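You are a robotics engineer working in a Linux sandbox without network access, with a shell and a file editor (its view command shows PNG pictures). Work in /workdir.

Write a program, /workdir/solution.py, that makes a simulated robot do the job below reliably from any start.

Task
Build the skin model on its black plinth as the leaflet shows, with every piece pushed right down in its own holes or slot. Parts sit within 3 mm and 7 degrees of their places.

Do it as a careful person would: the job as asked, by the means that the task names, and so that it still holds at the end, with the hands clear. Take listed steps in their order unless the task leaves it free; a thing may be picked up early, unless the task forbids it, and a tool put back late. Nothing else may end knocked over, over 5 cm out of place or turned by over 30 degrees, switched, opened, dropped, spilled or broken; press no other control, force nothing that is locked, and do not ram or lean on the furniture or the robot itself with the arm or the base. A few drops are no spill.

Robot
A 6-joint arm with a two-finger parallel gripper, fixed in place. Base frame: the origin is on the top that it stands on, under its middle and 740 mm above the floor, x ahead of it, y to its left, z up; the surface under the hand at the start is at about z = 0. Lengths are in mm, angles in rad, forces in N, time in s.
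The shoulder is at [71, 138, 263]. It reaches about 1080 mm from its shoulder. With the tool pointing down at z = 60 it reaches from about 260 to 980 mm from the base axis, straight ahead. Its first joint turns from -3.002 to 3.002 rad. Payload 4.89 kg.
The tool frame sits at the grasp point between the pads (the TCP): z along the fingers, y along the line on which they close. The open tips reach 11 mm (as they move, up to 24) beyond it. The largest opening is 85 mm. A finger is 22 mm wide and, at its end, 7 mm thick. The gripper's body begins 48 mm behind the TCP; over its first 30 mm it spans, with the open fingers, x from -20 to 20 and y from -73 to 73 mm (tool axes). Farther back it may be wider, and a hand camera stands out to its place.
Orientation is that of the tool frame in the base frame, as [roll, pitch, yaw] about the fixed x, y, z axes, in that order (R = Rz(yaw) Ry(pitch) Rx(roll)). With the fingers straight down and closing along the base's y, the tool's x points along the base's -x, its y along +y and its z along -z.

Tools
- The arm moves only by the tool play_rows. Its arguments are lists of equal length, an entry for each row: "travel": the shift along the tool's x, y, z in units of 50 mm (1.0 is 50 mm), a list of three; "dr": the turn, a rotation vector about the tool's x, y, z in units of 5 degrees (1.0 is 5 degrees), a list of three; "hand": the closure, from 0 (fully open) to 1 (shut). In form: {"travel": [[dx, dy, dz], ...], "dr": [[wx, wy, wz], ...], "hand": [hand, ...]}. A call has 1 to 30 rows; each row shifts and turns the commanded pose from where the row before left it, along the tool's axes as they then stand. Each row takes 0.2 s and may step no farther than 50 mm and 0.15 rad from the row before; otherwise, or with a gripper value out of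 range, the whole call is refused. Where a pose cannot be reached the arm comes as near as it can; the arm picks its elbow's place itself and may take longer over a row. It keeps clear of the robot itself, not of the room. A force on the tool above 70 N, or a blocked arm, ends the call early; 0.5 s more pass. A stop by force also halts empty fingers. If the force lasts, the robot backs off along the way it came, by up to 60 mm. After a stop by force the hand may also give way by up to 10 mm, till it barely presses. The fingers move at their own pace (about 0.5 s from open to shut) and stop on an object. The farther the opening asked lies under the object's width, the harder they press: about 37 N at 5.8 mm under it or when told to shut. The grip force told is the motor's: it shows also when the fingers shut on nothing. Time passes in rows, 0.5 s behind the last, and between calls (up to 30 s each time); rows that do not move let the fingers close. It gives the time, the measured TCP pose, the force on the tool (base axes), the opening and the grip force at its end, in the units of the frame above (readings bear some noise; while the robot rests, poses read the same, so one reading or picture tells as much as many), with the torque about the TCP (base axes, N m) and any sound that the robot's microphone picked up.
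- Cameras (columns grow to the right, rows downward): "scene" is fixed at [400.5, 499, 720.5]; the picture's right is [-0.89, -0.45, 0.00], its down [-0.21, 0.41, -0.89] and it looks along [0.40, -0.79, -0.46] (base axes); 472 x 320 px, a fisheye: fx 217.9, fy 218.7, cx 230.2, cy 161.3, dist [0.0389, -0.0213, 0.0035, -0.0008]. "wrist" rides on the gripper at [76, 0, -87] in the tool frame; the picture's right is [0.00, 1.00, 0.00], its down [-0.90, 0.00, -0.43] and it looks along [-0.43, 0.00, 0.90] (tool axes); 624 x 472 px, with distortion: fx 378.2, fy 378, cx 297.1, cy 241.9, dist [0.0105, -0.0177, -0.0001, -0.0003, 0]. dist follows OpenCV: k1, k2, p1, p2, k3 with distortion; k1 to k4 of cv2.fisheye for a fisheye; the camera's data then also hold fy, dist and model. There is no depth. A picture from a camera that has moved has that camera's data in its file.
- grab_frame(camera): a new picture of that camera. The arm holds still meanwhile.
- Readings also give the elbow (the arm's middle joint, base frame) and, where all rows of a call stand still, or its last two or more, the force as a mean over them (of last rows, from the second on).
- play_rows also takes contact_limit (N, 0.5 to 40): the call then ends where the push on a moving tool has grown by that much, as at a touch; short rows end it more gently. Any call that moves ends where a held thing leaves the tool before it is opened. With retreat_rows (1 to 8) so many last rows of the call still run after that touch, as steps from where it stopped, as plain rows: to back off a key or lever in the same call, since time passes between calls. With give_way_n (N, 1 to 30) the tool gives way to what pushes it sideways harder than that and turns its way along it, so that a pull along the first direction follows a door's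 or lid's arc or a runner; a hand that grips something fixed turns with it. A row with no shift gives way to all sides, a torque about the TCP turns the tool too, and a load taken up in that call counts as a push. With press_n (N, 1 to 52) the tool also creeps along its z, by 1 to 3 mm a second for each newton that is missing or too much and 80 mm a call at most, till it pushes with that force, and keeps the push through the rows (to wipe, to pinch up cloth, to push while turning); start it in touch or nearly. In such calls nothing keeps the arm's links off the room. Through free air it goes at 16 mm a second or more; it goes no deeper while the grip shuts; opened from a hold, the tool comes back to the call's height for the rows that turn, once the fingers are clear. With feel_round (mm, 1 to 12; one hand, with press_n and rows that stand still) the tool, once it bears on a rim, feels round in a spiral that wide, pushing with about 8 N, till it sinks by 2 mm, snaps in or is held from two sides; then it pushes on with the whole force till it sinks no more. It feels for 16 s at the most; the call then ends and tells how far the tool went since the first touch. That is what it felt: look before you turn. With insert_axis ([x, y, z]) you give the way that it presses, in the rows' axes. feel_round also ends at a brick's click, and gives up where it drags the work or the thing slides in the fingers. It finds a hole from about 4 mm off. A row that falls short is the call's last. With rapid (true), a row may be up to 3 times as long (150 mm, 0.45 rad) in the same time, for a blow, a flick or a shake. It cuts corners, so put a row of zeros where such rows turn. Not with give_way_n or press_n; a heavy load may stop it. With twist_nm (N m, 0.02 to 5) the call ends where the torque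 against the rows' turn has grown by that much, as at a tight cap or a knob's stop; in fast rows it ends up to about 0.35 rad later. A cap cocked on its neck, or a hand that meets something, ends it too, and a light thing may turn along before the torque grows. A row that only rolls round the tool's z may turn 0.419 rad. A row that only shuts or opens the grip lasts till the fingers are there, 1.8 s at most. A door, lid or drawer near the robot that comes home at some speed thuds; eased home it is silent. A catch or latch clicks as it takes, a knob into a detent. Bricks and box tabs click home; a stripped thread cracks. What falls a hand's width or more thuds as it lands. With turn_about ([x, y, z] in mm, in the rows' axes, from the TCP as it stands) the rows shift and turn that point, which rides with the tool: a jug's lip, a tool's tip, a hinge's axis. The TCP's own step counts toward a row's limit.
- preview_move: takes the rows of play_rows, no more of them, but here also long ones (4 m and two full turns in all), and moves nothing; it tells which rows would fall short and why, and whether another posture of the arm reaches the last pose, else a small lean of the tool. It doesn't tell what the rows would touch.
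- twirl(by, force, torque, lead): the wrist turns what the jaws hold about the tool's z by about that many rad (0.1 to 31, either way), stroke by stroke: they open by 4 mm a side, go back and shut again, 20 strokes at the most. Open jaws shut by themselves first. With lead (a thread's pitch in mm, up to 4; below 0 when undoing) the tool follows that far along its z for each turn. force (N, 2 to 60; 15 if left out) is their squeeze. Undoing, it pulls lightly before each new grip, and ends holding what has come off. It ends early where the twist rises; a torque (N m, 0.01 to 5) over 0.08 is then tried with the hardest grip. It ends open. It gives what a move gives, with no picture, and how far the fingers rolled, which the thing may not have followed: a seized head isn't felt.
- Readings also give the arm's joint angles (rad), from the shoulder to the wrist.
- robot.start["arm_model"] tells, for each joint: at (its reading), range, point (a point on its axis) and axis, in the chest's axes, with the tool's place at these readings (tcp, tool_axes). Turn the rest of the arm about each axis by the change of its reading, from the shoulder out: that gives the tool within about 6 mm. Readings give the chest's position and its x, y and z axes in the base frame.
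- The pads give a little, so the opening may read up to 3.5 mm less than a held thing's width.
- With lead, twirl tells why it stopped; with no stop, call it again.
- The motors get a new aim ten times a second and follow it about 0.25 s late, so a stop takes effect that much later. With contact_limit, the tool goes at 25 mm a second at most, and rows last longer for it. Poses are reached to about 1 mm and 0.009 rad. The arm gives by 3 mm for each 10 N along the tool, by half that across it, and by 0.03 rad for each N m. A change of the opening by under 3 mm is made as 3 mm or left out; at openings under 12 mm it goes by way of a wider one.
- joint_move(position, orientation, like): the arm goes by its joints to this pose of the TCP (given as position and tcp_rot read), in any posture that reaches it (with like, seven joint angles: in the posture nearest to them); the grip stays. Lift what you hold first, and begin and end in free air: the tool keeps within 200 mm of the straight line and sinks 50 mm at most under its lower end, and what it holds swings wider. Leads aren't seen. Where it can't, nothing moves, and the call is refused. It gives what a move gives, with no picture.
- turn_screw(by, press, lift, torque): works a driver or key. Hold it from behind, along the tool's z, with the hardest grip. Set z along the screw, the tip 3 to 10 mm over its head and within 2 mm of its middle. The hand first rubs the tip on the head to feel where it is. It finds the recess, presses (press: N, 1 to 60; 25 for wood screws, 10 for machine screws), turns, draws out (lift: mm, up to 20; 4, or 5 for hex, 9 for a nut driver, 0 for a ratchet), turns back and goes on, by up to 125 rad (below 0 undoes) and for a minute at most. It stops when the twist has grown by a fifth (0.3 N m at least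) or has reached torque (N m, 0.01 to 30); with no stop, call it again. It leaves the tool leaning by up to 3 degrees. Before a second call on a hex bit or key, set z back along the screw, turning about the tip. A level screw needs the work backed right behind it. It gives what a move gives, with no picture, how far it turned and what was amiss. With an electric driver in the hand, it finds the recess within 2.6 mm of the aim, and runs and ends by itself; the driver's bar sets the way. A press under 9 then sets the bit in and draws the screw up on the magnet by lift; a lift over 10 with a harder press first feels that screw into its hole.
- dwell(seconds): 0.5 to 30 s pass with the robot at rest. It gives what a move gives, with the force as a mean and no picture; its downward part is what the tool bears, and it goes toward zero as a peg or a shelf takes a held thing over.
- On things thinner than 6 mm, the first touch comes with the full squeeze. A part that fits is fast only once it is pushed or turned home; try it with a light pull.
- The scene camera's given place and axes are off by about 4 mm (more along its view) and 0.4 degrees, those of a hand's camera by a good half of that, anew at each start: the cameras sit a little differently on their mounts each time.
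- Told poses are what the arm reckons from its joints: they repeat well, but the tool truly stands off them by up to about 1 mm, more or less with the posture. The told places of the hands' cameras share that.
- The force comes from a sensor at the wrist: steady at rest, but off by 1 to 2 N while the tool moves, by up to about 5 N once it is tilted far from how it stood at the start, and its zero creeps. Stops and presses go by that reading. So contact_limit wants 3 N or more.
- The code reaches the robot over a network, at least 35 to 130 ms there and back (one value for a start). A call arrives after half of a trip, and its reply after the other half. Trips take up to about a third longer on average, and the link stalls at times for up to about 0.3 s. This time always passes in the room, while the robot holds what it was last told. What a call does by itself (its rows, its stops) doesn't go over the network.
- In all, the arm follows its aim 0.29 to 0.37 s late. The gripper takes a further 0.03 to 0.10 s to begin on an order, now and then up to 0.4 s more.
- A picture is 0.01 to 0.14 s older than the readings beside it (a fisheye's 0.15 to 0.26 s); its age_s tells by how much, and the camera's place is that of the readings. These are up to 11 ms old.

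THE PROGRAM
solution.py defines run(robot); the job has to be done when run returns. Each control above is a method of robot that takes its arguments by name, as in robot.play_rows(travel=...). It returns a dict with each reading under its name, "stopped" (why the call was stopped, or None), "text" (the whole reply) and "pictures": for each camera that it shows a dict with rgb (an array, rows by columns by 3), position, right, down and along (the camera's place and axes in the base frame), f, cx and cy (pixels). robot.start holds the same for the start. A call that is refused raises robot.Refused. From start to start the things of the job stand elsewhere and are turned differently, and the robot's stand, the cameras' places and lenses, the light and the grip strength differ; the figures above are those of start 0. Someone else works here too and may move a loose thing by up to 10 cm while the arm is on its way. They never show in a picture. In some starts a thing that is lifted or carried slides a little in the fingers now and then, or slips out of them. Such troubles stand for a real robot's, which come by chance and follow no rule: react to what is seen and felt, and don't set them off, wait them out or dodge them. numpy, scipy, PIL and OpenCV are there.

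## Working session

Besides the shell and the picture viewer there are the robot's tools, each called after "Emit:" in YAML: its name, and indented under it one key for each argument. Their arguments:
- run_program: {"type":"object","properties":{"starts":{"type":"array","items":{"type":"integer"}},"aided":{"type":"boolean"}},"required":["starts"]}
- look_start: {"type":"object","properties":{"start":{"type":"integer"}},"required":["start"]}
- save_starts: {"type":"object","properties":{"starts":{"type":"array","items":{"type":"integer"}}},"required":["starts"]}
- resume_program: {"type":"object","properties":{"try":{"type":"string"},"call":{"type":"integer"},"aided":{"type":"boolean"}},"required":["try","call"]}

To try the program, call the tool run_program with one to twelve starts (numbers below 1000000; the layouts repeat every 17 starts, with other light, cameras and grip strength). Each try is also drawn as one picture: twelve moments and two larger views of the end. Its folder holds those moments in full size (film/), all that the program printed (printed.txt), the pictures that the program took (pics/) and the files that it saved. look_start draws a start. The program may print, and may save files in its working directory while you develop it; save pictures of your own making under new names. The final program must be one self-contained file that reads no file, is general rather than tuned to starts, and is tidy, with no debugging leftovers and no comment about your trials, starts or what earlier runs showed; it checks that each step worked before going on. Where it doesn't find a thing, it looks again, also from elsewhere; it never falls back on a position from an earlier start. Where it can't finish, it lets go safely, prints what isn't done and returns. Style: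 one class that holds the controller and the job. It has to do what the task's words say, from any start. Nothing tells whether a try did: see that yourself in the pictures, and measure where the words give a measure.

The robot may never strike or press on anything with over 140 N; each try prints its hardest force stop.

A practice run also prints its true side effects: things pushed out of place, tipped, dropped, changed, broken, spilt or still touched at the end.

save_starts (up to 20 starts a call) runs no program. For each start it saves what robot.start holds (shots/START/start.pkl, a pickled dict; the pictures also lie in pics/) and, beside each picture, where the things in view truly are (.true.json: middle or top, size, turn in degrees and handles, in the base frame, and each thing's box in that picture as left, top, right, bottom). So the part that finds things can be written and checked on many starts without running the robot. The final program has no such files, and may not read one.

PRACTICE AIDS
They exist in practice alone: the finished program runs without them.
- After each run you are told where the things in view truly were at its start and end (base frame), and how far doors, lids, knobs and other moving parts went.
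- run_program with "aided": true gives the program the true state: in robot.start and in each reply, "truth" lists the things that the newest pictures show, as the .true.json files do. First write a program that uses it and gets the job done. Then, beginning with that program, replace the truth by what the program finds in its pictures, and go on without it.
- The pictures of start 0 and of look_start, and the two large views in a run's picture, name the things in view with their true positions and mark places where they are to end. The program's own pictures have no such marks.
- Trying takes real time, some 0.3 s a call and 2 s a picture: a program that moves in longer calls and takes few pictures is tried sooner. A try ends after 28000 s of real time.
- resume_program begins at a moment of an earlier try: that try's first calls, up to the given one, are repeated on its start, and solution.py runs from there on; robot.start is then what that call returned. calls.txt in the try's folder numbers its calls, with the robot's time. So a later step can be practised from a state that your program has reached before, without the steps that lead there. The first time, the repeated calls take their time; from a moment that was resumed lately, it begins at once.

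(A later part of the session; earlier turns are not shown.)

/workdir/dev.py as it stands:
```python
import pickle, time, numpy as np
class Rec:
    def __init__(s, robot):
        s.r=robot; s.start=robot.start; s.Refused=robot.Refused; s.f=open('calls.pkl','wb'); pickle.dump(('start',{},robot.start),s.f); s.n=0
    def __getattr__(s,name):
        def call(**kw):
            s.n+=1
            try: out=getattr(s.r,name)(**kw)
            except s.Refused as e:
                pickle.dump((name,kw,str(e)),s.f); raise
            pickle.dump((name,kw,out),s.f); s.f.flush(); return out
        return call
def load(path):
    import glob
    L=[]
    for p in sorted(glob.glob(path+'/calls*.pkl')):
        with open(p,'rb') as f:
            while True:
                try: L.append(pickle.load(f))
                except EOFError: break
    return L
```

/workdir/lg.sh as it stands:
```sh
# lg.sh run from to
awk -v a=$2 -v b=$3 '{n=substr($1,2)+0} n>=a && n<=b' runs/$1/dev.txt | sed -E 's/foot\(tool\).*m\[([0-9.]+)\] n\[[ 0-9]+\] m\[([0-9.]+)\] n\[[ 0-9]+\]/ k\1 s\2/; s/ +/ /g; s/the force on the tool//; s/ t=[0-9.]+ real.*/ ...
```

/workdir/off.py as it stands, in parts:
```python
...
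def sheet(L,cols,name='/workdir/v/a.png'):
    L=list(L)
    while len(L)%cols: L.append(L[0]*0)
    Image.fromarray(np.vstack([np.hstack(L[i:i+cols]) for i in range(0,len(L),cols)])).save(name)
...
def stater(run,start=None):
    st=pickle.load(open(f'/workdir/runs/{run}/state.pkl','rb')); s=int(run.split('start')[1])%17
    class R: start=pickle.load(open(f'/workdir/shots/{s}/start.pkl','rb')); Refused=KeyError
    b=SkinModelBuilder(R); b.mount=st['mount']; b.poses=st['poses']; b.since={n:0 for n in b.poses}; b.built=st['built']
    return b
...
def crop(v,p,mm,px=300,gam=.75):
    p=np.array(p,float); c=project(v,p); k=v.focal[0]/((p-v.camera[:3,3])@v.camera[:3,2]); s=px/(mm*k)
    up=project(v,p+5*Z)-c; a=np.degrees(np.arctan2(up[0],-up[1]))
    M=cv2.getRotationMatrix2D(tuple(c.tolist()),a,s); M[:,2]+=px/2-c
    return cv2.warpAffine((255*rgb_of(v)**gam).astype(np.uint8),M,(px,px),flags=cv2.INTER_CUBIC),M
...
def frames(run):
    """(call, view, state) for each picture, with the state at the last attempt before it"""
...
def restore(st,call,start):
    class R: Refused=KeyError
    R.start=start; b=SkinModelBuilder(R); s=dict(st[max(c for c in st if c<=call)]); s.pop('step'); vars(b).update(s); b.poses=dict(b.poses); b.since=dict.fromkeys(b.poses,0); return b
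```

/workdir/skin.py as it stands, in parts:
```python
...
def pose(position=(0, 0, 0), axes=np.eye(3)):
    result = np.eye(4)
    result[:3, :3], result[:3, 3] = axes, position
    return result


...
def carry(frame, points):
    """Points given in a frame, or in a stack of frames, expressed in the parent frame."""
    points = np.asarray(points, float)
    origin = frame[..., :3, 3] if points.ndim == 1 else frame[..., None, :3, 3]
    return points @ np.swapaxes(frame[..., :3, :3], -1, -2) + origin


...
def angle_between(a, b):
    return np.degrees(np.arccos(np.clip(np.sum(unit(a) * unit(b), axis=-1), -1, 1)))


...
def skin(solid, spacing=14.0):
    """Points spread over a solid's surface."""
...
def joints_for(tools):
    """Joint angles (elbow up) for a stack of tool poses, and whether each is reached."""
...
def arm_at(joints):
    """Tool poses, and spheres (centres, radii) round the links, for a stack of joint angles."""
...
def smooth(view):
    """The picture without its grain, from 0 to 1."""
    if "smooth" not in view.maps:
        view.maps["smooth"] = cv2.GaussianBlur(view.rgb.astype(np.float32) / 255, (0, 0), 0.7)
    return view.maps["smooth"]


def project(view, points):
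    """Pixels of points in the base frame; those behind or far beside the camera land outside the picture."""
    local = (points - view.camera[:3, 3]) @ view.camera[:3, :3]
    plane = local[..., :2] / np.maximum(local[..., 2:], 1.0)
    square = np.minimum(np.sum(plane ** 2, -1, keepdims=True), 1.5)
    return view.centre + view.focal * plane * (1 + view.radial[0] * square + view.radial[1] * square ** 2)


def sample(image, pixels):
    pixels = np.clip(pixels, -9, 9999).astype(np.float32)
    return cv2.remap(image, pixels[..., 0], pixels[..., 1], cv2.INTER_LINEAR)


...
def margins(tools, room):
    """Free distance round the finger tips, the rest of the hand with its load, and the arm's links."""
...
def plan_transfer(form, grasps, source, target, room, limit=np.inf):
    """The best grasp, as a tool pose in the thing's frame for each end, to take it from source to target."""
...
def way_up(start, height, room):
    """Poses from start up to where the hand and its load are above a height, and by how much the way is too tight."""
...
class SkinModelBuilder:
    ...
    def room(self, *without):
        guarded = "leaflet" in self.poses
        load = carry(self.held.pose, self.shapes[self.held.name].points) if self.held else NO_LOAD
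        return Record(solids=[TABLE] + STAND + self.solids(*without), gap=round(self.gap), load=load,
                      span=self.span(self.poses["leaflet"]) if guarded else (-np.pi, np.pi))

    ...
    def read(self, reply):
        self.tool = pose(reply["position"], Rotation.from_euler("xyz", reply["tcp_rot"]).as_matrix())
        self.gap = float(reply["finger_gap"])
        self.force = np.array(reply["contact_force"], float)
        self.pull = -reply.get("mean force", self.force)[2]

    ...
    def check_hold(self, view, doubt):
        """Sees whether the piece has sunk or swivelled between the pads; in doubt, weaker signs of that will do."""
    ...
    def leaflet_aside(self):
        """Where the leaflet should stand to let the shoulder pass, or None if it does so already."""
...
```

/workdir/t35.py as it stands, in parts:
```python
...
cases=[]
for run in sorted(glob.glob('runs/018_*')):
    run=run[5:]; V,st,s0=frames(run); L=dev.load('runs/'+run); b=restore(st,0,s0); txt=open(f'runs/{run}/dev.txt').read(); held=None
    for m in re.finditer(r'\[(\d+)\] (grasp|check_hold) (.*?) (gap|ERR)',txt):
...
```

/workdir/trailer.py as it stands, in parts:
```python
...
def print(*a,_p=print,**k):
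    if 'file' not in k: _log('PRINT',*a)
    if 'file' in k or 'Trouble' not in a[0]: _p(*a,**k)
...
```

Emit:
run_program:
  starts: [17,19,20,22,24,26,27,32]
  aided: true

```text
start 17: the program ran to its end; ended at 169 s after 87 calls; force stops 0; side effects: none; picture: runs/019_start17/film.png
truly, at the start (base frame, mm): skin model plinth middle [616.0, 31.0, 50.0], turned -48.0 degrees; fat layer middle [300.0, -180.0, 19.0], turned 45.0 degrees; dermis layer middle [359.0, -238.0, 24.0], turned 45.0 degrees; epidermis layer middle [418.0, -297.0, 11.0], turned 45.0 degrees; model artery middle [780.0, 288.0, 19.0], turned -14.0 degrees; model vein middle [859.0, 248.0, 17.0], turned -52.0 degrees; model sweat gland middle [821.0, 104.0, 23.0], turned -175.0 degrees; model mole middle [750.0, 88.0, 17.0], turned 66.0 degrees; model nerve ending middle [718.0, 295.0, 20.0], turned 41.0 degrees; model hair middle [668.0, 180.0, 57.0], turned 45.0 degrees; model hair middle [693.0, 205.0, 57.0], turned 45.0 degrees; model hair middle [718.0, 230.0, 57.0], turned 45.0 degrees; epidermis name tab middle [745.0, 196.0, 22.0], turned 45.0 degrees; dermis name tab middle [791.0, 242.0, 22.0], turned 45.0 degrees; fat name tab middle [699.0, 150.0, 22.0], turned 45.0 degrees; skin model leaflet middle [390.0, 210.0, 133.0], turned 38.0 degrees
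truly, at the end (base frame, mm): skin model plinth middle [616.0, 31.0, 50.0], turned -48.0 degrees; fat layer middle [300.0, -180.0, 19.0], turned 45.0 degrees; dermis layer middle [359.0, -238.0, 24.0], turned 45.0 degrees; epidermis layer middle [418.0, -297.0, 11.0], turned 45.0 degrees; model artery middle [780.0, 288.0, 19.0], turned -14.0 degrees; model vein middle [859.0, 248.0, 17.0], turned -52.0 degrees; model sweat gland middle [821.0, 104.0, 23.0], turned -175.0 degrees; model mole middle [750.0, 88.0, 17.0], turned 66.0 degrees; model oil gland middle [834.0, 187.0, 24.0], turned -90.0 degrees; model nerve ending middle [718.0, 295.0, 20.0], turned 41.0 degrees; model hair middle [668.0, 180.0, 57.0], turned 45.0 degrees; model hair middle [693.0, 205.0, 57.0], turned 45.0 degrees; model hair middle [718.0, 230.0, 57.0], turned 45.0 degrees; epidermis name tab middle [745.0, 196.0, 22.0], turned 45.0 degrees; dermis name tab middle [791.0, 242.0, 22.0], turned 45.0 degrees; fat name tab middle [699.0, 150.0, 22.0], turned 45.0 degrees
Not done: fat layer, dermis layer, epidermis layer, artery, vein, mole, oil gland, nerve ending, sweat gland, first hair, second hair, third hair, epidermis tab, dermis tab, fat tab.

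start 19: the program ran to its end; ended at 1033 s after 554 calls; force stops 0; side effects: none; picture: runs/019_start19/film.png
truly, at the start (base frame, mm): skin model plinth middle [611.0, 13.0, 50.0], turned 82.0 degrees; fat layer middle [747.0, -271.0, 19.0], turned 135.0 degrees; dermis layer middle [806.0, -212.0, 24.0], turned 135.0 degrees; epidermis layer middle [865.0, -154.0, 11.0], turned 135.0 degrees; model artery middle [308.0, 344.0, 15.0], turned -65.0 degrees; model vein middle [433.0, 283.0, 21.0], turned 4.0 degrees; model sweat gland middle [460.0, 213.0, 23.0], turned 57.0 degrees; model mole middle [499.0, 193.0, 17.0], turned 38.0 degrees; model oil gland middle [196.0, 251.0, 18.0], turned 19.0 degrees; model nerve ending middle [268.0, 187.0, 24.0], turned -44.0 degrees; model hair middle [376.0, 96.0, 57.0], turned 133.0 degrees; model hair middle [352.0, 122.0, 57.0], turned 133.0 degrees; model hair middle [328.0, 147.0, 57.0], turned 133.0 degrees; epidermis name tab middle [363.0, 173.0, 22.0], turned 133.0 degrees; dermis name tab middle [319.0, 221.0, 22.0], turned 133.0 degrees; fat name tab middle [407.0, 125.0, 22.0], turned 133.0 degrees
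truly, at the end (base frame, mm): skin model plinth middle [610.0, 14.0, 50.0], turned 82.0 degrees; fat layer middle [590.0, 17.0, 33.0], turned 83.0 degrees; dermis layer middle [586.0, -21.0, 68.0], turned 82.0 degrees; epidermis layer middle [580.0, -60.0, 95.0], turned 82.0 degrees; model artery middle [599.0, 92.0, 51.0], turned -97.0 degrees; model vein middle [603.0, 125.0, 51.0], turned 83.0 degrees; model sweat gland middle [608.0, 50.0, 95.0], turned 127.0 degrees; model mole middle [566.0, -58.0, 103.0], turned 166.0 degrees; model oil gland middle [602.0, 8.0, 94.0], turned 26.0 degrees; model nerve ending middle [581.0, 32.0, 96.0], turned -127.0 degrees; model hair middle [588.0, -89.0, 101.0], turned 157.0 degrees; model hair middle [592.0, -62.0, 101.0], turned -158.0 degrees; model hair middle [596.0, -36.0, 101.0], turned 157.0 degrees; epidermis name tab middle [644.0, -69.0, 36.0], turned 83.0 degrees; dermis name tab middle [657.0, 19.0, 36.0], turned 82.0 degrees; fat name tab middle [667.0, 97.0, 36.0], turned 83.0 degrees
Not done: oil gland, dermis tab, fat tab.

start 20: the program ran to its end; ended at 1006 s after 571 calls; force stops 0; side effects: none; picture: runs/019_start20/film.png
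truly, at the start (base frame, mm): skin model plinth middle [561.0, -4.0, 50.0], turned 132.0 degrees; fat layer middle [342.0, -121.0, 19.0], turned 46.0 degrees; dermis layer middle [402.0, -178.0, 24.0], turned 46.0 degrees; epidermis layer middle [502.0, -186.0, 11.0], turned 35.0 degrees; model artery middle [805.0, 325.0, 6.0], turned -166.0 degrees; model vein middle [883.0, 287.0, 15.0], turned -119.0 degrees; model sweat gland middle [820.0, 103.0, 23.0], turned -32.0 degrees; model oil gland middle [822.0, 183.0, 24.0], turned 147.0 degrees; model nerve ending middle [921.0, 230.0, 20.0], turned -170.0 degrees; model hair middle [662.0, 184.0, 57.0], turned 44.0 degrees; model hair middle [687.0, 209.0, 57.0], turned 44.0 degrees; model hair middle [712.0, 233.0, 57.0], turned 44.0 degrees; epidermis name tab middle [739.0, 199.0, 22.0], turned 44.0 degrees; dermis name tab middle [785.0, 244.0, 22.0], turned 44.0 degrees; fat name tab middle [692.0, 153.0, 22.0], turned 44.0 degrees; skin model leaflet middle [390.0, 218.0, 133.0], turned 51.0 degrees
truly, at the end (base frame, mm): skin model plinth middle [561.0, -4.0, 50.0], turned 132.0 degrees; fat layer middle [547.0, -18.0, 33.0], turned 132.0 degrees; dermis layer middle [572.0, -45.0, 68.0], turned 132.0 degrees; epidermis layer middle [598.0, -74.0, 95.0], turned 132.0 degrees; model artery middle [496.0, 38.0, 51.0], turned 132.0 degrees; model vein middle [474.0, 62.0, 51.0], turned -48.0 degrees; model sweat gland middle [532.0, 17.0, 95.0], turned -111.0 degrees; model mole middle [587.0, -84.0, 103.0], turned 41.0 degrees; model oil gland middle [560.0, -15.0, 94.0], turned 166.0 degrees; model nerve ending middle [528.0, -14.0, 96.0], turned 99.0 degrees; model hair middle [608.0, -66.0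, 101.0], turned -108.0 degrees; model hair middle [590.0, -46.0, 101.0], turned -63.0 degrees; model hair middle [626.0, -87.0, 101.0], turned 103.0 degrees; epidermis name tab middle [647.0, -32.0, 36.0], turned 133.0 degrees; dermis name tab middle [587.0, 35.0, 36.0], turned 132.0 degrees; fat name tab middle [534.0, 93.0, 36.0], turned 132.0 degrees
The skin model is built.

start 22: the program ran to its end; ended at 917 s after 532 calls; force stops 0; side effects: none; picture: runs/019_start22/film.png
truly, at the start (base frame, mm): skin model plinth middle [407.0, -438.0, 50.0], turned -170.0 degrees; fat layer middle [333.0, -723.0, 19.0], turned 91.0 degrees; dermis layer middle [416.0, -721.0, 24.0], turned 91.0 degrees; epidermis layer middle [499.0, -719.0, 11.0], turned 91.0 degrees; model artery middle [474.0, -104.0, 21.0], turned -12.0 degrees; model vein middle [442.0, 26.0, 15.0], turned 70.0 degrees; model sweat gland middle [518.0, -209.0, 23.0], turned 139.0 degrees; model mole middle [472.0, -219.0, 17.0], turned -63.0 degrees; model nerve ending middle [435.0, -59.0, 26.0], turned 90.0 degrees; epidermis name tab middle [388.0, -135.0, 22.0], turned 90.0 degrees; dermis name tab middle [388.0, -70.0, 22.0], turned 90.0 degrees; fat name tab middle [388.0, -200.0, 22.0], turned 90.0 degrees; model parts tray middle [420.0, -130.0, 18.0], turned 90.0 degrees
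truly, at the end (base frame, mm): skin model plinth middle [407.0, -438.0, 50.0], turned -170.0 degrees; fat layer middle [410.0, -459.0, 33.0], turned -170.0 degrees; dermis layer middle [448.0, -451.0, 68.0], turned -170.0 degrees; epidermis layer middle [487.0, -445.0, 95.0], turned -170.0 degrees; model artery middle [336.0, -473.0, 51.0], turned -170.0 degrees; model vein middle [304.0, -479.0, 51.0], turned 10.0 degrees; model sweat gland middle [375.0, -452.0, 95.0], turned 45.0 degrees; model mole middle [489.0, -460.0, 103.0], turned -8.0 degrees; model oil gland middle [416.0, -444.0, 94.0], turned 30.0 degrees; model nerve ending middle [399.0, -472.0, 96.0], turned 101.0 degrees; model hair middle [485.0, -432.0, 101.0], turned -51.0 degrees; model hair middle [513.0, -429.0, 101.0], turned -126.0 degrees; model hair middle [458.0, -437.0, 101.0], turned -80.0 degrees; epidermis name tab middle [477.0, -381.0, 36.0], turned -170.0 degrees; dermis name tab middle [388.0, -396.0, 36.0], turned -170.0 degrees; fat name tab middle [311.0, -409.0, 36.0], turned 9.0 degrees
Not done: vein.

start 24: the program ran to its end; ended at 1058 s after 597 calls; force stops 0; side effects: none; picture: runs/019_start24/film.png
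truly, at the start (base frame, mm): skin model plinth middle [528.0, -39.0, 50.0], turned 135.0 degrees; fat layer middle [297.0, -184.0, 19.0], turned 46.0 degrees; dermis layer middle [357.0, -242.0, 24.0], turned 46.0 degrees; epidermis layer middle [416.0, -300.0, 11.0], turned 46.0 degrees; model artery middle [736.0, 319.0, 15.0], turned -57.0 degrees; model sweat gland middle [776.0, 77.0, 12.0], turned -130.0 degrees; model mole middle [832.0, 109.0, 17.0], turned -41.0 degrees; model oil gland middle [783.0, 287.0, 22.0], turned 85.0 degrees; model nerve ending middle [810.0, 162.0, 26.0], turned -118.0 degrees; model hair middle [668.0, 181.0, 57.0], turned 45.0 degrees; model hair middle [693.0, 205.0, 57.0], turned 45.0 degrees; model hair middle [718.0, 230.0, 57.0], turned 45.0 degrees; epidermis name tab middle [745.0, 196.0, 22.0], turned 45.0 degrees; dermis name tab middle [790.0, 242.0, 22.0], turned 45.0 degrees; fat name tab middle [699.0, 150.0, 22.0], turned 45.0 degrees; skin model leaflet middle [393.0, 215.0, 133.0], turned 41.0 degrees
truly, at the end (base frame, mm): skin model plinth middle [526.0, -38.0, 50.0], turned 135.0 degrees; fat layer middle [513.0, -52.0, 33.0], turned 134.0 degrees; dermis layer middle [538.0, -79.0, 68.0], turned 135.0 degrees; epidermis layer middle [567.0, -107.0, 95.0], turned 135.0 degrees; model artery middle [461.0, 2.0, 51.0], turned -46.0 degrees; model vein middle [439.0, 25.0, 51.0], turned -46.0 degrees; model sweat gland middle [495.0, -19.0, 95.0], turned -162.0 degrees; model mole middle [556.0, -117.0, 103.0], turned -161.0 degrees; model oil gland middle [525.0, -49.0, 94.0], turned -139.0 degrees; model nerve ending middle [493.0, -51.0, 96.0], turned 76.0 degrees; model hair middle [556.0, -79.0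, 101.0], turned 136.0 degrees; model hair middle [594.0, -117.0, 101.0], turned 91.0 degrees; model hair middle [574.0, -99.0, 101.0], turned -104.0 degrees; epidermis name tab middle [614.0, -62.0, 36.0], turned -45.0 degrees; dermis name tab middle [550.0, 2.0, 36.0], turned 135.0 degrees; fat name tab middle [494.0, 57.0, 36.0], turned 135.0 degrees
Not done: vein.

start 26: the program ran to its end; ended at 1143 s after 592 calls; force stops 0; side effects: none; picture: runs/019_start26/film.png
truly, at the start (base frame, mm): skin model plinth middle [610.0, 30.0, 50.0], turned -45.0 degrees; fat layer middle [295.0, -182.0, 19.0], turned 45.0 degrees; dermis layer middle [354.0, -240.0, 24.0], turned 45.0 degrees; epidermis layer middle [412.0, -299.0, 11.0], turned 45.0 degrees; model artery middle [953.0, 213.0, 15.0], turned -73.0 degrees; model vein middle [905.0, 248.0, 6.0], turned 3.0 degrees; model sweat gland middle [747.0, 64.0, 23.0], turned 170.0 degrees; model mole middle [783.0, 112.0, 17.0], turned -90.0 degrees; model oil gland middle [798.0, 183.0, 24.0], turned 45.0 degrees; model nerve ending middle [789.0, 358.0, 20.0], turned -125.0 degrees; model hair middle [668.0, 180.0, 57.0], turned 45.0 degrees; model hair middle [693.0, 205.0, 57.0], turned 45.0 degrees; model hair middle [718.0, 230.0, 57.0], turned 45.0 degrees; epidermis name tab middle [745.0, 196.0, 22.0], turned 45.0 degrees; dermis name tab middle [791.0, 242.0, 22.0], turned 45.0 degrees; fat name tab middle [699.0, 150.0, 22.0], turned 45.0 degrees
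truly, at the end (base frame, mm): skin model plinth middle [610.0, 31.0, 50.0], turned -46.0 degrees; fat layer middle [625.0, 45.0, 33.0], turned -45.0 degrees; dermis layer middle [598.0, 72.0, 68.0], turned -45.0 degrees; epidermis layer middle [570.0, 100.0, 95.0], turned -46.0 degrees; model artery middle [677.0, -8.0, 51.0], turned -45.0 degrees; model vein middle [701.0, -32.0, 51.0], turned 134.0 degrees; model sweat gland middle [641.0, 13.0, 95.0], turned 33.0 degrees; model mole middle [581.0, 110.0, 103.0], turned 149.0 degrees; model oil gland middle [611.0, 42.0, 94.0], turned -30.0 degrees; model nerve ending middle [643.0, 43.0, 96.0], turned 39.0 degrees; model hair middle [580.0, 74.0, 101.0], turned 105.0 degrees; model hair middle [561.0, 93.0, 101.0], turned 105.0 degrees; epidermis name tab middle [523.0, 56.0, 36.0], turned -46.0 degrees; dermis name tab middle [593.0, -59.0, 13.0], turned -46.0 degrees; layer tray middle [354.0, -241.0, 7.0], turned 45.0 degrees; model parts tray middle [775.0, 176.0, 18.0], turned 45.0 degrees
Giving up: the dermis tab is nowhere to be seen.
, line 1551, in attempt
    step(*arguments)
    ~~~~^^^^^^^^^^^^
  File "solution.py", line 1513, in slide_leaflet
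    self.locate("leaflet")
    ~~~~~~~~~~~^^^^^^^^^^^
  File "solution.py", line 1273, in locate
    self.find(name)
    ~~~~~~~~~^^^^^^
  File "solution.py", line 1262, in find
    raise LookupError(f"the {name} is nowhere to be seen")
LookupError: the leaflet is nowhere to be seen

start 27: the program ran to its end; ended at 1409 s after 744 calls; force stops 0; side effects: none; picture: runs/019_start27/film.png
truly, at the start (base frame, mm): skin model plinth middle [573.0, -9.0, 50.0], turned 112.0 degrees; fat layer middle [307.0, -168.0, 19.0], turned 46.0 degrees; dermis layer middle [367.0, -226.0, 24.0], turned 46.0 degrees; epidermis layer middle [426.0, -284.0, 11.0], turned 46.0 degrees; model artery middle [849.0, 115.0, 19.0], turned 111.0 degrees; model vein middle [952.0, 216.0, 15.0], turned 176.0 degrees; model sweat gland middle [702.0, 103.0, 23.0], turned -125.0 degrees; model mole middle [779.0, 60.0, 17.0], turned 140.0 degrees; model oil gland middle [849.0, 317.0, 18.0], turned -87.0 degrees; model nerve ending middle [840.0, 298.0, 9.0], turned -118.0 degrees; model hair middle [668.0, 180.0, 57.0], turned 45.0 degrees; model hair middle [693.0, 205.0, 57.0], turned 45.0 degrees; model hair middle [718.0, 230.0, 57.0], turned 45.0 degrees; fat name tab middle [699.0, 150.0, 22.0], turned 45.0 degrees; skin model leaflet middle [430.0, 252.0, 133.0], turned 42.0 degrees; layer tray middle [367.0, -226.0, 7.0], turned 46.0 degrees
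truly, at the end (base frame, mm): skin model plinth middle [573.0, -11.0, 50.0], turned 111.0 degrees; fat layer middle [554.0, -18.0, 33.0], turned 111.0 degrees; dermis layer middle [568.0, -53.0, 68.0], turned 111.0 degrees; epidermis layer middle [582.0, -91.0, 95.0], turned 111.0 degrees; model artery middle [527.0, 52.0, 51.0], turned -69.0 degrees; model vein middle [516.0, 82.0, 51.0], turned -69.0 degrees; model sweat gland middle [553.0, 18.0, 95.0], turned 135.0 degrees; model mole middle [568.0, -95.0, 103.0], turned -35.0 degrees; model oil gland middle [568.0, -21.0, 94.0], turned -80.0 degrees; model nerve ending middle [538.0, -10.0, 96.0], turned 48.0 degrees; model hair middle [594.0, -86.0, 101.0], turned 6.0 degrees; model hair middle [603.0, -111.0, 101.0], turned -174.0 degrees; model hair middle [584.0, -61.0, 101.0], turned 6.0 degrees; epidermis name tab middle [642.0, -68.0, 36.0], turned 111.0 degrees; dermis name tab middle [610.0, 17.0, 36.0], turned -69.0 degrees; fat name tab middle [582.0, 89.0, 36.0], turned -69.0 degrees
The skin model is built.

start 32: the simulator could not run this start; take another
```

```bash
cd /workdir; tail -qn2 runs/019_*/dev.txt | cut -c1-150; sh lg.sh 019_start17 20 90 130 | grep -v search | head -30
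```

```text
[87] END real 178 cpu 32 {'play_rows': 97, 'grab_frame': 29} robot 168.4 22:18:51
[87] RSS 337
[554] END real 1391 cpu 44 {'play_rows': 1243, 'grab_frame': 83} robot 1033.1 22:39:04
[554] RSS 404
[571] END real 1319 cpu 45 {'play_rows': 1168, 'grab_frame': 77} robot 1005.5 22:38:13
[571] RSS 405
[532] END real 1186 cpu 45 {'play_rows': 1048, 'grab_frame': 71} robot 917.4 22:35:58
[532] RSS 373
[597] END real 1394 cpu 50 {'play_rows': 1238, 'grab_frame': 80} robot 1057.9 22:39:30
[597] RSS 413
[592] END real 1558 cpu 59 {'play_rows': 1399, 'grab_frame': 73} robot 1142.5 22:41:50
[592] RSS 340
[744] END real 2136 cpu 66 {'play_rows': 1942, 'grab_frame': 103} robot 1409.3 22:51:52
[744] RSS 426
[25] confirm parts tray True v11 [771.1 176.4 17.7] yaw 45.0 tilt 0.0 d[-4.36 -0.07 -0.15] r[ 0.01 0.01 -0.04] m[0.76 0.7 0.66 0.8
[25] leaflet_aside span [-0.44 3.14] d[58. 0. 0.] r[0. 0. 0.] 
[29] confirm leaflet True v13 [390. 209.2 132.4] yaw 38.4 tilt 0.1 d[-1.27 -0.22 0.22] r[ 0.05 -0.01 -0.12] m[0.92 0.95 0.86] n[ 9
[30] PRINT Trouble: there is no free way for the arm.
[36] calibrate d[-1.66 -1.09 -0.83] r[-0.02 -0.04 0.03] (3s)
[40] confirm plinth True v18 [615.8 30.6 49. ] yaw -47.7 tilt 0.0 d[-0.18 -0.08 0.22] r[-0.01 0. -0.04] m[0.88 0.99] n[253 228] 
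[44] confirm fat layer True v20 [ 300.1 -179.5 19.1] yaw 44.7 tilt 0.0 d[-0.01 0.13 0.18] r[-0.01 0. -0.01] m[0.98 0.97 0.97 0.95]
[44] height_over_seat fat layer inf v20 mid [ -56.9 -395.9 -13.4] ERR [0.1 0.5 0.1] tilt 0/0
[44] PRINT Trouble: the fat layer cannot be reached where it lies.
[48] confirm fat layer True v22 [ 300. -179.4 19.3] yaw 44.8 tilt 0.0 d[-0. 0.15 0.16] r[ 0. -0. 0.02] m[0.98 0.99 0.98 0.98] n[13
[48] height_over_seat fat layer inf v22 mid [ -57. -395.9 -13.2] ERR [-0. 0.6 0.3] tilt 0/0
[48] PRINT Trouble: the fat layer cannot be reached where it lies.
[52] confirm fat layer True v24 [ 300. -179.4 19.3] yaw 44.8 tilt 0.0 d[ 0.02 -0.04 0.07] r[ 0. -0. -0.] m[0.98 0.99 0.99 0.99 0.9
[52] height_over_seat fat layer inf v24 mid [ -57. -395.9 -13.2] ERR [0. 0.6 0.3] tilt 0/0
[52] PRINT Trouble: the fat layer cannot be reached where it lies.
[56] confirm fat layer True v26 [ 300. -179.4 19.1] yaw 44.7 tilt 0.0 d[-0.08 0.03 -0.24] r[ 0. 0.01 -0. ] m[0.97 0.98 0.99 0.98 0
[56] height_over_seat fat layer inf v26 mid [ -57. -396. -13.4] ERR [-0. 0.6 0.1] tilt 0/0
[56] PRINT Trouble: the fat layer cannot be reached where it lies.
[60] confirm fat layer True v28 [ 300.1 -179.4 19.3] yaw 44.8 tilt 0.0 d[ 0.11 -0.1 0.23] r[-0. -0.01 0.01] m[0.99 0.98 0.99 0.98 
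[60] height_over_seat fat layer inf v28 mid [ -56.9 -395.9 -13.2] ERR [0.1 0.6 0.3] tilt 0/0
[60] PRINT Trouble: the fat layer cannot be reached where it lies.
[64] confirm fat layer True v30 [ 300.1 -179.4 19.2] yaw 44.8 tilt 0.0 d[-0.05 0.01 -0.18] r[0. 0. 0.01] m[0.97 0.99 0.99 0.99 0.9
[64] height_over_seat fat layer inf v30 mid [ -56.9 -395.9 -13.4] ERR [0.1 0.6 0.2] tilt 0/0
[64] PRINT Trouble: the fat layer cannot be reached where it lies.
[68] confirm fat layer True v32 [ 300.1 -179.4 19.2] yaw 44.7 tilt 0.0 d[ 0.02 -0.01 0.08] r[-0. -0. -0.01] m[0.98 0.96 0.99 0.99 
[68] height_over_seat fat layer inf v32 mid [ -56.9 -395.9 -13.3] ERR [0.1 0.6 0.2] tilt 0/0
[68] PRINT Trouble: the fat layer cannot be reached where it lies.
[72] confirm fat layer True v34 [ 300. -179.4 19.2] yaw 44.8 tilt 0.0 d[-0.04 0.02 -0. ] r[-0. -0. 0.01] m[0.97 0.98 0.99 0.98 0.9
[72] height_over_seat fat layer inf v34 mid [ -56.9 -396. -13.3] ERR [0. 0.6 0.2] tilt 0/0
[72] PRINT Trouble: the fat layer cannot be reached where it lies.
```

```bash
cd /workdir; for s in 19 20 22 24 27; do echo == $s; grep -E "PRINT|False|height_over_seat [a-z ]* (inf|[3-9]|2\.[5-9]).* mid \[ *-?[0-9]\.[0-9]* +-?[0-9]\.[0-9]* " runs/019_start$s/dev.txt | sed -E 's/ +/ /g; s/d\[[^]]*\] r\[[^]]*\]//; s/ t=.*//' | cut -c1-130 | head -12; done
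```

```text
== 19
[9] search plinth False best 0.43 
[9] search layer tray False best 0.46 
[536] height_over_seat oil gland 3.7 v117 mid [-0.5 0.8 3.7] ERR [ 0.9 -0.6 3. ] tilt 0/0
[536] height_over_seat dermis tab inf v117 mid [ 1.6 -0.1 -2.2] ERR [ 0.5 2.3 -3.2] tilt 14/0
[536] confirm fat tab False v117 [667.9 96.8 34.8] yaw 83.4 tilt 1.2  m[0.46 0.24 0.52] n[40 45 23] 
[554] PRINT Not done: oil gland, dermis tab, fat tab.
== 20
[571] PRINT The skin model is built.
== 22
[9] search layer tray False best 0.41 
[27] search oil gland False best 0.60 
[529] height_over_seat vein inf v116 mid [1.6 0.4 0.1] ERR [-1.5 -0.6 -0.2] tilt 13/0
[532] PRINT Not done: vein.
== 24
[54] confirm fat layer False v22 [ 260.3 -150.3 6.5] yaw -133.6 tilt 0.0  m[0.07 0.14] n[132 124] 
[224] confirm fat layer False v55 [511.8 -53. 33.4] yaw 135.6 tilt 0.0  m[0.44 0.35] n[46 33] 
[228] height_over_seat vein inf v57 mid [-1.8 -5.4 -0.7] ERR [-0.6 0.8 -1.1] tilt 0/0
[579] height_over_seat vein inf v127 mid [ 4.5 -0.5 1.8] ERR [-3. 4.6 1. ] tilt 38/0
[597] PRINT Not done: vein.
== 27
[25] confirm parts tray False v11 [777.2 171.7 17.6] yaw 44.6 tilt 0.0  m[0.25 0.34 0.39 0.29] n[355 354 338 326] 
[117] PRINT Trouble: the fingers missed the epidermis layer.
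[129] PRINT Trouble: the fingers missed the epidermis layer.
[141] PRINT Trouble: the fingers missed the epidermis layer.
[153] PRINT Trouble: the fingers missed the epidermis layer.
[335] confirm nerve ending False v76 [ 368.7 -228. 11.3] yaw 90.3 tilt 90.3  m[0.22 0.1 ] n[43 44] 
[349] confirm nerve ending False v82 [ 369. -222.3 11.5] yaw 89.5 tilt 90.0  m[0.] n[61] 
[349] PRINT Trouble: the nerve ending is no longer where it was.
[354] confirm nerve ending False v84 [ 369. -222.3 11.5] yaw 89.5 tilt 90.0  m[0. 0.] n[43 57] 
[628] height_over_seat artery inf v138 mid [-3.9 -0.7 -0.1] ERR [ 4.4 -3.9 -0.7] tilt 28/0
[632] height_over_seat artery inf v140 mid [-3.5 -0.5 0.6] ERR [ 2.9 -3.8 0.3] tilt 32/0
[683] PRINT Trouble: the artery does not go into its place.
```

```bash
cd /workdir; sh lg.sh 019_start26 455 600 150 | head -60
```

```text
[455] weigh 0.28 over 0.76 
[457] weigh 0.83 over 1.31 
[461] weigh 0.05 over 0.53 
[463] weigh 0.20 over 0.68 
[465] check_hold third hair ERR [ 0.4 0.6 -1.6] tilt 0/2 -> ERR [ 0.4 0.6 -1.6] tilt 0/2 v94 gap 8.0 k 0.77 s 0.97 
[465] confirm epidermis layer True v94 [571.5 101.9 95.5] yaw -46.1 tilt 0.0 d[-0.5 0.26 0.71] r[ 0. -0. -0.25] m[0.76] n[149] 
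[467] settle [-0.04 0.49 -0.27] [ 0. 0.18 -0.12] 
[468] weigh -0.98 over -0.50 
[469] lower left -0.4 F [-0.4 0.1 2. ] (20s)
[470] rows {'press_n': 20} z 131.5 F [-1.7, -0.1, 18.0] gap 8.0 | [ 0.8 -0.3 0. ]
[473] release third hair d[-0.3 -0.01 -2.16] r[-0.11 0.15 -0.12] (7s)
[477] confirm third hair True v96 [580.8 73.7 99.3] yaw 103.8 tilt 0.7 d[-0.47 -0.5 -0.05] r[-0.19 0.43 0. ] m[0.92 0.9 ] n[28 36] 
[477] confirm epidermis layer True v96 [571.5 101.4 94.8] yaw -46.0 tilt 0.0 d[ 0.41 -0.4 -0.72] r[0. 0. 0.1] m[0.91 0.83] n[126 121] 
[477] height_over_seat third hair -1.5 v96 mid [-0.1 0.4 -1.5] ERR [ 0.8 -0.3 -1.7] tilt 1/0
[481] confirm epidermis tab True v98 [748.5 195.8 21.6] yaw 45.1 tilt 0.2 d[ 2.04 -2.79 -0.77] r[-0.2 0.3 0.13] m[0.02 0.13 0.9 0.83 0.69] n[55 62 76 
[481] height_over_seat epidermis tab inf v98 mid [ 55.1 258.4 -13.8] ERR [ 0.5 -0.2 -0.4] tilt 0/0
[484] confirm epidermis tab True v99 [748.7 195.3 21.6] yaw 45.3 tilt 1.3 d[-0.16 -0.92 -0.06] r[-1.54 -0.28 0.13] m[0.96 0.9 0.93] n[83 56 60] 
[485] settle [0.33 0.34 0.08] [ 0.2 -0.03 -0.32] 
[487] lower left -0.1 F [-1.2 0.5 0.6] 
[488] grasp epidermis tab gap 46.1 lean 19 cost 3.1 tool [-0. -9.2 37.8] yaw -90.0 tilt 160.0 (10s)
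[490] weigh -0.22 over 0.44 
[492] weigh -0.11 over 0.55 
[494] check_hold epidermis tab ERR [-0.1 -0.2 -0.8] tilt 0/2 -> ERR [-0.1 -0.2 -0.8] tilt 0/2 v100 gap 46.1 k 0.89 s 0.89 
[494] confirm plinth True v100 [610.5 30.3 49.4] yaw -45.9 tilt 0.0 d[-0.31 -0.93 0.54] r[-0. -0.01 -0.01] m[0.84] n[256] 
[495] settle [-0.06 0.46 -1.46] [ 0.21 -0.33 -0.06] 
[496] weigh -0.53 over 0.13 
[497] rows {'contact_limit': 6.0} z 65.4 F [-1.8, -0.3, 0.7] gap 46.1 | row 4:  changed by [-0.2 -0.3 -5.9]
[497] lower left 11.6 F [-1.8 -0.3 0.7] 
[498] rows {'press_n': 12, 'feel_round': 4} z 55.6 F [-15.2, -8.6, 11.9] gap 46.1 | [ 0.7 -0.7 -9.8]
[500] rows {'press_n': 20} z 55.3 F [-10.2, -1.1, 18.7] gap 46.1 | [-0.3 0.2 -1.3]
[503] release epidermis tab d[-0.83 0.83 -0.28] r[-0.23 1.6 -0.25] (9s)
[507] confirm epidermis tab True v102 [523.6 55.7 36. ] yaw -45.8 tilt 0.8 d[-0.07 -0.7 0.34] r[-0.47 -1.15 0.3 ] m[0.98 0.79] n[70 56] 
[507] confirm plinth True v102 [610.4 30.8 48.9] yaw -46.1 tilt 0.0 d[-0.44 0.39 -0.5 ] r[ 0.01 -0.02 -0.18] m[0.96 0.89] n[184 167] 
[507] height_over_seat epidermis tab 0.6 v102 mid [-0.2 -0.3 0.6] ERR [ 0.6 -0.3 0. ] tilt 1/0
[511] confirm dermis tab True v104 [794.5 242.2 21.6] yaw 45.4 tilt 0.8 d[ 2.39 -3.69 -0.73] r[-1.96 -0.36 0.61] m[0.75 0.09 0.16 0.79 0.01] n[66 64 8
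[511] height_over_seat dermis tab inf v104 mid [-36.4 324.2 -13.9] ERR [ 0.5 0.2 -0.4] tilt 1/0
[514] confirm dermis tab True v105 [794.4 242. 21.5] yaw 45.2 tilt 0.6 d[-0.25 -0.09 -0.08] r[-0.16 0.13 -0.17] m[1. 0.95 0.97] n[81 62 64] 
[516] settle [0.07 0.02 0.53] [-0.06 -0.25 0.03] 
[518] lower left -0.1 F [-0.8 0.3 0.7] 
[519] grasp dermis tab gap 46.1 lean 0 cost 1.4 tool [ 0. 0. 40.3] yaw 90.0 tilt 180.0 (9s)
[521] weigh 0.84 over 1.39 
[525] weigh 0.18 over 0.73 
[527] weigh 0.12 over 0.67 
[529] check_hold dermis tab ERR [ 0.7 -0.2 -0.7] tilt 0/1 -> ERR [-2.7 -3.6 2.3] tilt 23/1 v106 gap 46.1 k 0.39 s 0.71 
[529] confirm plinth True v106 [610.5 31.3 49.3] yaw -46.1 tilt 0.0 d[-0.25 0.35 0.37] r[-0. 0.02 -0.04] m[0.9] n[212] 
[532] settle [-0.1 0.36 -0.14] [-0.09 0.1 0.29] (4s)
[533] weigh -0.57 over -0.02 
[534] rows {'contact_limit': 6.0} z 59.6 F [0.2, 2.5, 0.2] gap 46.1 | row 5:  changed by [ 0.8 1.1 -12.8]
[534] lower left 6.1 F [0.2 2.5 0.2] (5s)
[535] rows {'press_n': 12, 'feel_round': 4} z 55.4 F [-2.4, 5.3, 9.7] gap 46.1 | [10.9 3.6 -4.2]
[537] rows {'press_n': 20} z 55.2 F [-5.0, 3.3, 18.6] gap 46.1 | [-0.6 -0.5 -1.1]
[540] release dermis tab d[ 5.2 11.09 -0.11] r[ 0.5 0.58 -0.55] (4s)
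[544] confirm dermis tab True v108 [597.7 -5.1 36.5] yaw -45.9 tilt 1.7 d[ 0.45 -0.13 0.78] r[ 0.73 -1.73 0.77] m[0.5 0.5] n[71 71] 
[544] confirm plinth True v108 [610.2 30.9 48.8] yaw -46.1 tilt 0.0 d[ 0.06 -0.43 -0.52] r[ 0.01 0.01 -0.06] m[0.96 0.95] n[195 207] 
[544] height_over_seat dermis tab inf v108 mid [ 5.3 11. 1.2] ERR [-3.3 -8.1 8.5] tilt 2/65
[547] confirm dermis tab True v109 [597.8 -4.7 36.1] yaw -46.7 tilt 5.8 d[ 0.22 -1.68 -0.28] r[-6.35 -1.55 -0.82] m[0.13 0.49 0.52] n[94 71 70] 
[550] settle [ 0.21 -0.46 -0.63] [ 0.11 0.23 -0.19] 
[552] lower left 0.3 F [-0.8 0.6 0.4] 
[555] PRINT Trouble: the fingers missed the dermis tab.
[559] confirm dermis tab False v111 [597.8 -4.7 36.1] yaw -46.7 tilt 5.8 d[ 0. 0. -0.] r[-0. 0. -0.] m[0.07 0.19] n[65 68] 
```

```bash
cd /workdir; cat > t45.py <<'E'
from off import *
import skin
V,st,s0=frames('019_start17'); print({k:v['step'] for k,v in st.items() if k<45}); L=dev.load('runs/019_start17')
b=restore(st,25,s0); b.read(L[30][2]); b.aim=b.tool; target=b.leaflet_aside(); source=b.poses['leaflet']
plan=plan_transfer(b.shapes['leaflet'],b.grasps['leaflet'],source,target,b.room('leaflet')); print(plan.cost,plan.pick)
tool=source@plan.pick; goal=tool@pose(-50*Z); room=b.room()
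print('start',b.tool[:3,3],joints_for(b.tool[None]),margins(b.tool[None],room).T,'goal',goal[:3,3],joints_for(goal[None]),margins(goal[None],room).T,room.span)
for h in (150,200,270,370):
    (up,tu),(dn,td)=way_up(b.tool,h,room),way_up(goal,h,room); f,l=joints_for(np.array([up[-1],dn[-1]]))[0]; A=arm_at(np.linspace(f,l,30))[0]; print(h,tu,td,margins(A,room).min(1))
E
python3 t45.py
```

```text
{0: 'work ', 25: 'slide_leaflet ', 40: 'advance fat layer', 44: 'advance fat layer'}
2.224262297214404 [[ -1.     0.     0.     0.  ]
 [  0.     0.87  -0.5   57.4 ]
 [  0.    -0.5   -0.87 267.32]
 [  0.     0.     0.     1.  ]]
start [316.3 183.6 387.2] (array([[ 0.25, -0.68,  2.26,  1.89,  1.65, -1.02]]), array([ True])) [[16. 20. 30.]] goal [339.94 274.22 310.44] (array([[ 0.74, -0.14,  2.13,  1.95,  2.09,  0.07]]), array([ True])) [[16. 20. 30.]] (np.float64(-0.43999999999999995), np.float64(3.141592653589793))
150 0.0 0.0 [-inf -inf -inf]
200 0.0 0.0 [-inf -inf -inf]
270 0.0 0.0 [-inf -inf -inf]
370 0.0 0.0 [-inf -inf -inf]
```

```bash
cd /workdir; sh lg.sh 019_start26 556 600 110 | head; grep -h "weigh" runs/019_*/dev.txt | awk '{print $5}' | python3 -c "
import sys,numpy as np
a=np.array([float(x) for x in sys.stdin]); print(np.percentile(a,[1,50,90,97,99,100]),(a>1.3).sum(),len(a))"; python3 - <<'E'
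from off import *
L=dev.load('runs/019_start26')
for i in range(556,len(L)):
    print(i,L[i][0],L[i][2] if isinstance(L[i][2],str) else (L[i][2].get('position'),L[i][2]['stopped'])) if i<566 or i>586 else None
print([ (t['centre'],t['tilt'],t['yaw']) for t in L[559][2]['truth'] if 'dermis name' in t['name']])
E
```

```text
[559] confirm dermis tab False v111 [597.8 -4.7 36.1] yaw -46.7 tilt 5.8 d[ 0. 0. -0.] r[-0. 0. -0.] m[0.07 0.
[566] search dermis tab True [628. -23.2 22.1] yaw -42.9 tilt 90.0 best 0.89 
[570] confirm dermis tab True v116 [628. -23.4 20.9] yaw -43.2 tilt 90.0 d[ 0.26 -1.12 0.15] r[-0. -0.33 0.7 ]
[570] height_over_seat dermis tab inf v116 mid [ 39.5 20.2 -14.3] ERR [ 1. 0.6 -0.1] tilt 90/90
[574] rows {'contact_limit': 3.5} z 49.8 F [-0.5, 0.3, 2.4] gap 0.0 | row 7:  changed by [ 0.2 0. -21.1]
[574] lower left 6.8 F [-0.5 0.3 2.4] (4s)
[575] rows {'press_n': 6} z 44.1 F [-1.2, -0.1, 4.6] gap 0.0 | [-34.7 -35.4 -5.7]
[582] confirm dermis tab True v118 [592.1 -60.6 18.3] yaw -46.1 tilt 98.4 d[ 1.71 -0.04 1.95] r[ 8.42 -2.92 -1
[582] height_over_seat dermis tab inf v118 mid [ 41.4 -31.5 -17. ] ERR [-0.9 -1.6 5.3] tilt 98/127
[585] confirm dermis tab True v119 [594.3 -58.4 12.3] yaw -46.2 tilt 126.7 d[-0.01 2.12 -0.01] r[28.23 -0.06 0
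[-1.45  0.42  1.02  1.31  1.78  2.16] 11 301
556 play_rows ([575.2, -72.5, 138.1], None)
557 grab_frame (None, None)
558 play_rows ([644.2, -27.1, 151.1], None)
559 grab_frame (None, None)
560 play_rows ([643.5, -27.5, 151.1], None)
561 play_rows ([680.4, 10.3, 288.9], None)
562 grab_frame (None, None)
563 play_rows ([611.7, -163.5, 253.4], None)
564 grab_frame (None, None)
565 play_rows ([497.1, 1.0, 283.0], None)
587 play_rows ([579.4, -72.1, 40.5], None)
588 play_rows ([579.5, -72.6, 31.7], "stopped in row 5: the force on the tool changed by as much as was asked; the commanded pose now lies on the row's line, as far along as the tool got")
589 play_rows ([579.6, -72.4, 31.9], None)
590 play_rows ([579.3, -72.4, 76.6], None)
591 play_rows ([579.3, -72.4, 76.6], None)
592 play_rows ([579.3, -72.4, 76.6], None)
[([523.0, 56.0, 36.0], 0, -46.0), ([627.0, -24.0, 21.0], 90, -43.0)]
```

```bash
cd /workdir; sh lg.sh 019_start26 585 600 140 | head -8; cat > t45.py <<'E'
from off import *
V,st,s0=frames('019_start26'); L=dev.load('runs/019_start26')
b=restore(st,590,s0); b.read(L[590][2]); b.aim=b.tool; room=b.room()
print('start',b.tool[:3,3],angle_between(b.tool[:3,2],-Z),joints_for(b.tool[None]),margins(b.tool[None],room).T,b.gap,L[590][2]['joint angles'])
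for g in (b.gap,85):
  room.gap=round(g)
  print(margins(b.tool[None],room).T,[way_up(b.tool,h,room)[1] for h in (150,200)])
sheet([crop(v,(593,-59,13),150,300)[0] for v in V[117:120]],3)
E
rm -f v/a.png; python3 t45.py
```

```text
[585] confirm dermis tab True v119 [594.3 -58.4 12.3] yaw -46.2 tilt 126.7 d[-0.01 2.12 -0.01] r[28.23 -0.06 0.25] m[0.39 0.82 0.36] n[113 9
[586] settle [-0.34 0.05 0.53] [-0.2 0.14 -0.15] 
[588] rows {'contact_limit': 5.0} z 31.7 F [0.1, 2.4, 0.2] gap 62.0 | row 5:  changed by [ 0.1 -0.5 -8.8]
[588] lower left 21.7 F [0.1 2.4 0.2] 
[590] PRINT Trouble: the fingers missed the dermis tab.
[591] PRINT Giving up: the dermis tab is nowhere to be seen.
[592] Traceback (most recent call last):
[592] PRINT , line 1551, in attempt
start [579.3 -72.4  76.6] 76.37529170405116 (array([[-0.92,  0.78,  2.34,  2.69,  0.26,  1.13]]), array([False])) [[-inf -inf -inf]] 62.0 [-0.916, 0.777, 0.0, 2.342, 2.707, 0.26, 1.145]
[[-inf -inf -inf]] [inf, inf]
[[-inf -inf -inf]] [inf, inf]
```

View /workdir/v/a.png

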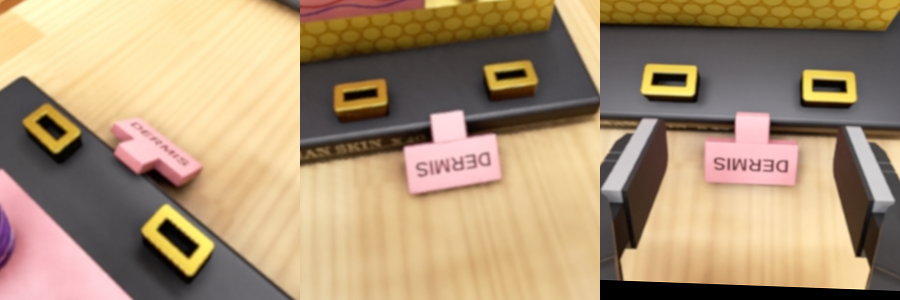

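```bash
cd /workdir; sed -i "s#glob.glob('runs/018_\*')#glob.glob('runs/01[89]_*')#; s/    run=run\[5:\]; V,st,s0=frames(run); L=/    run=run[5:]\n    if run[-2:] in ('17','32'): continue\n    V,st,s0=frames(run); L=/" t35.py; python3 t35.py; cat > t36.py <<'E'
from off import *
import sys,skin
cases=pickle.load(open('holds.pkl','rb')); b=stater('018_start1'); F=[]; f0=skin.fit
def f1(*a,**k): F.append(f0(*a,**k)); return F[-1]
skin.fit=f1
for run,c,n,held,v,t in cases:
    b.held=Record(name=n,pose=held.copy()); form=b.shapes[n]; F.clear(); b.check_hold(v,len(sys.argv)>1); k,s=F[0],max(F[1:],key=evidence)
    e0,e1=[carry(v.tool@h,form.middle)-t['centre'] for h in (held,b.held.pose)]; t0,t1=[angle_between((v.tool@h)[:3,2],Z) for h in (held,b.held.pose)]; tt=t['tilt']
    if np.linalg.norm(e0-e1)>.01 or np.linalg.norm(e0)>2.6 or abs(t0-tt)>6 or k.match<.5: print(run,c,n,np.round(e0,1),'->',np.round(e1,1) if np.linalg.norm(e0-e1)>.01 else '=',f"tilt {t0:.0f}->{t1:.0f}/{tt} k{k.match:.2f} n{k.seen:.0f} s{s.match:.2f} n{s.seen:.0f}")
    if (run,c) in (('26',529),('4',443)):
        print(np.round(sample(cv2.cvtColor(smooth(v),cv2.COLOR_RGB2HSV),project(v,carry(v.tool@held,[(x,y,z) for y in (-3,3) for x,z in ((15,30),(15,17),(0,3),(15,10))]))[None])[0],2).tolist())
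    v.maps.clear()
E
python3 t36.py | sed -E 's/([0-9]\.[0-9]{2})[0-9]+/\1/g'
```

```text
238
11 226 oil gland [ 0.  -0.7  0.1] -> = tilt 0->0/0 k0.42 n39 s0.48 n38
11 251 nerve ending [-0.1 -0.2 -1. ] -> [-1.2 -0.3 -1.5] tilt 0->4/0 k0.63 n28 s1.00 n25
11 403 dermis tab [-0.1  1.7 -0.4] -> [-0.3  0.6 -4.6] tilt 7->8/7 k0.14 n70 s0.96 n71
12 257 oil gland [0.3 0.5 0.4] -> = tilt 0->0/0 k0.50 n27 s0.63 n36
13 438 epidermis tab [ 0.1 -0.2  3.5] -> [-0.2 -0.1  1.2] tilt 1->2/1 k0.53 n77 s0.96 n77
14 374 epidermis tab [0.5 0.5 4.5] -> [ 0.2  0.7 -0.4] tilt 0->1/1 k0.22 n81 s0.92 n83
15 142 artery [-0.2 -7.  -0.7] -> [-0.3  0.3  1.3] tilt 0->36/39 k0.29 n71 s0.95 n100
15 167 artery [-0.3 -5.5 -4.2] -> = tilt 0->0/82 k0.84 n73 s1.00 n66
16 75 dermis layer [1.1 0.2 4.4] -> [ 0.4 -0.6  0.4] tilt 0->5/6 k0.17 n248 s0.69 n247
16 132 artery [ 2.1 -0.2  0.2] -> = tilt 0->0/7 k0.83 n79 s0.99 n75
4 76 dermis layer [-0.  -0.   2.7] -> = tilt 0->0/3 k0.65 n230 s0.67 n232
4 443 dermis tab [ 0.  -0.2 -0.6] -> = tilt 0->0/1 k0.42 n76 s0.66 n70
[[5.38, 0.81, 0.18], [11.31, 0.89, 0.20], [14.88, 0.99, 0.17], [35.06, 0.55, 0.70], [3.36, 0.50, 0.43], [6.30, 0.79, 0.18], [4.80, 0.82, 0.21], [6.65, 0.87, 0.21]]
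6 230 mole [-2.3 -0.4 -0.3] -> [-0.7 -0.1 -0.2] tilt 4->18/18 k0.41 n31 s0.87 n31
6 239 mole [-1.6 -0.7 -0.1] -> [ 0.  -0.5 -0.6] tilt 4->11/13 k0.65 n30 s1.00 n29
6 312 nerve ending [-0.1 -0.1 -2.8] -> = tilt 0->0/0 k0.87 n29 s0.94 n29
6 466 dermis tab [-0.4  0.3  0.2] -> = tilt 0->0/1 k0.40 n75 s0.40 n75
8 164 vein [-0.5 -0.2  2.5] -> [ 4.  -6.2 -2.8] tilt 0->39/2 k0.37 n80 s1.00 n65
8 171 vein [-1.4  0.5  3.4] -> [ 2.5 -4.8 -4.7] tilt 12->24/4 k0.31 n80 s0.98 n67
8 187 vein [-1.4  0.9  7.3] -> [ 1.8 -3.4 -4.3] tilt 12->22/4 k0.33 n79 s0.98 n69
19 327 sweat gland [0.6 0.2 0.7] -> [ 2.2  1.4 -0.5] tilt 0->7/0 k0.56 n29 s0.86 n22
22 285 nerve ending [ 0.3 -0.2  1.5] -> [-1.  -0.6  0.7] tilt 0->5/0 k0.67 n28 s0.99 n25
22 411 third hair [-0.7  0.1 -2.3] -> [-0.6 -0.   2.2] tilt 0->0/0 k0.48 n21 s0.86 n20
24 174 artery [-0.9  0.7 -1.9] -> = tilt 0->0/7 k0.77 n79 s0.98 n77
24 305 oil gland [ 0.  -0.1 -0.8] -> = tilt 0->0/0 k0.43 n32 s0.44 n31
24 433 second hair [-1.3  1.3 -1.9] -> = tilt 1->1/3 k0.76 n33 s0.97 n31
26 529 dermis tab [ 0.7 -0.2 -0.7] -> [-3.5 -4.4  0.8] tilt 0->23/1 k0.39 n75 s0.69 n69
[[354.60, 0.40, 0.69], [6.0, 0.81, 0.15], [4.38, 0.86, 0.21], [6.05, 0.87, 0.20], [3.69, 0.79, 0.20], [9.05, 0.91, 0.20], [16.57, 0.98, 0.20], [34.84, 0.46, 0.86]]
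27 646 artery [-0.9  3.3 -1.2] -> = tilt 4->4/36 k0.98 n37 s0.96 n88
27 660 artery [-0.1  2.8 -2.2] -> = tilt 4->4/37 k0.98 n37 s0.96 n89
27 673 artery [-0.5  3.6 -2.4] -> = tilt 4->4/38 k0.93 n37 s0.96 n93
27 686 artery [ 0.4 -5.  -3. ] -> = tilt 4->4/41 k0.98 n37 s0.94 n95
```

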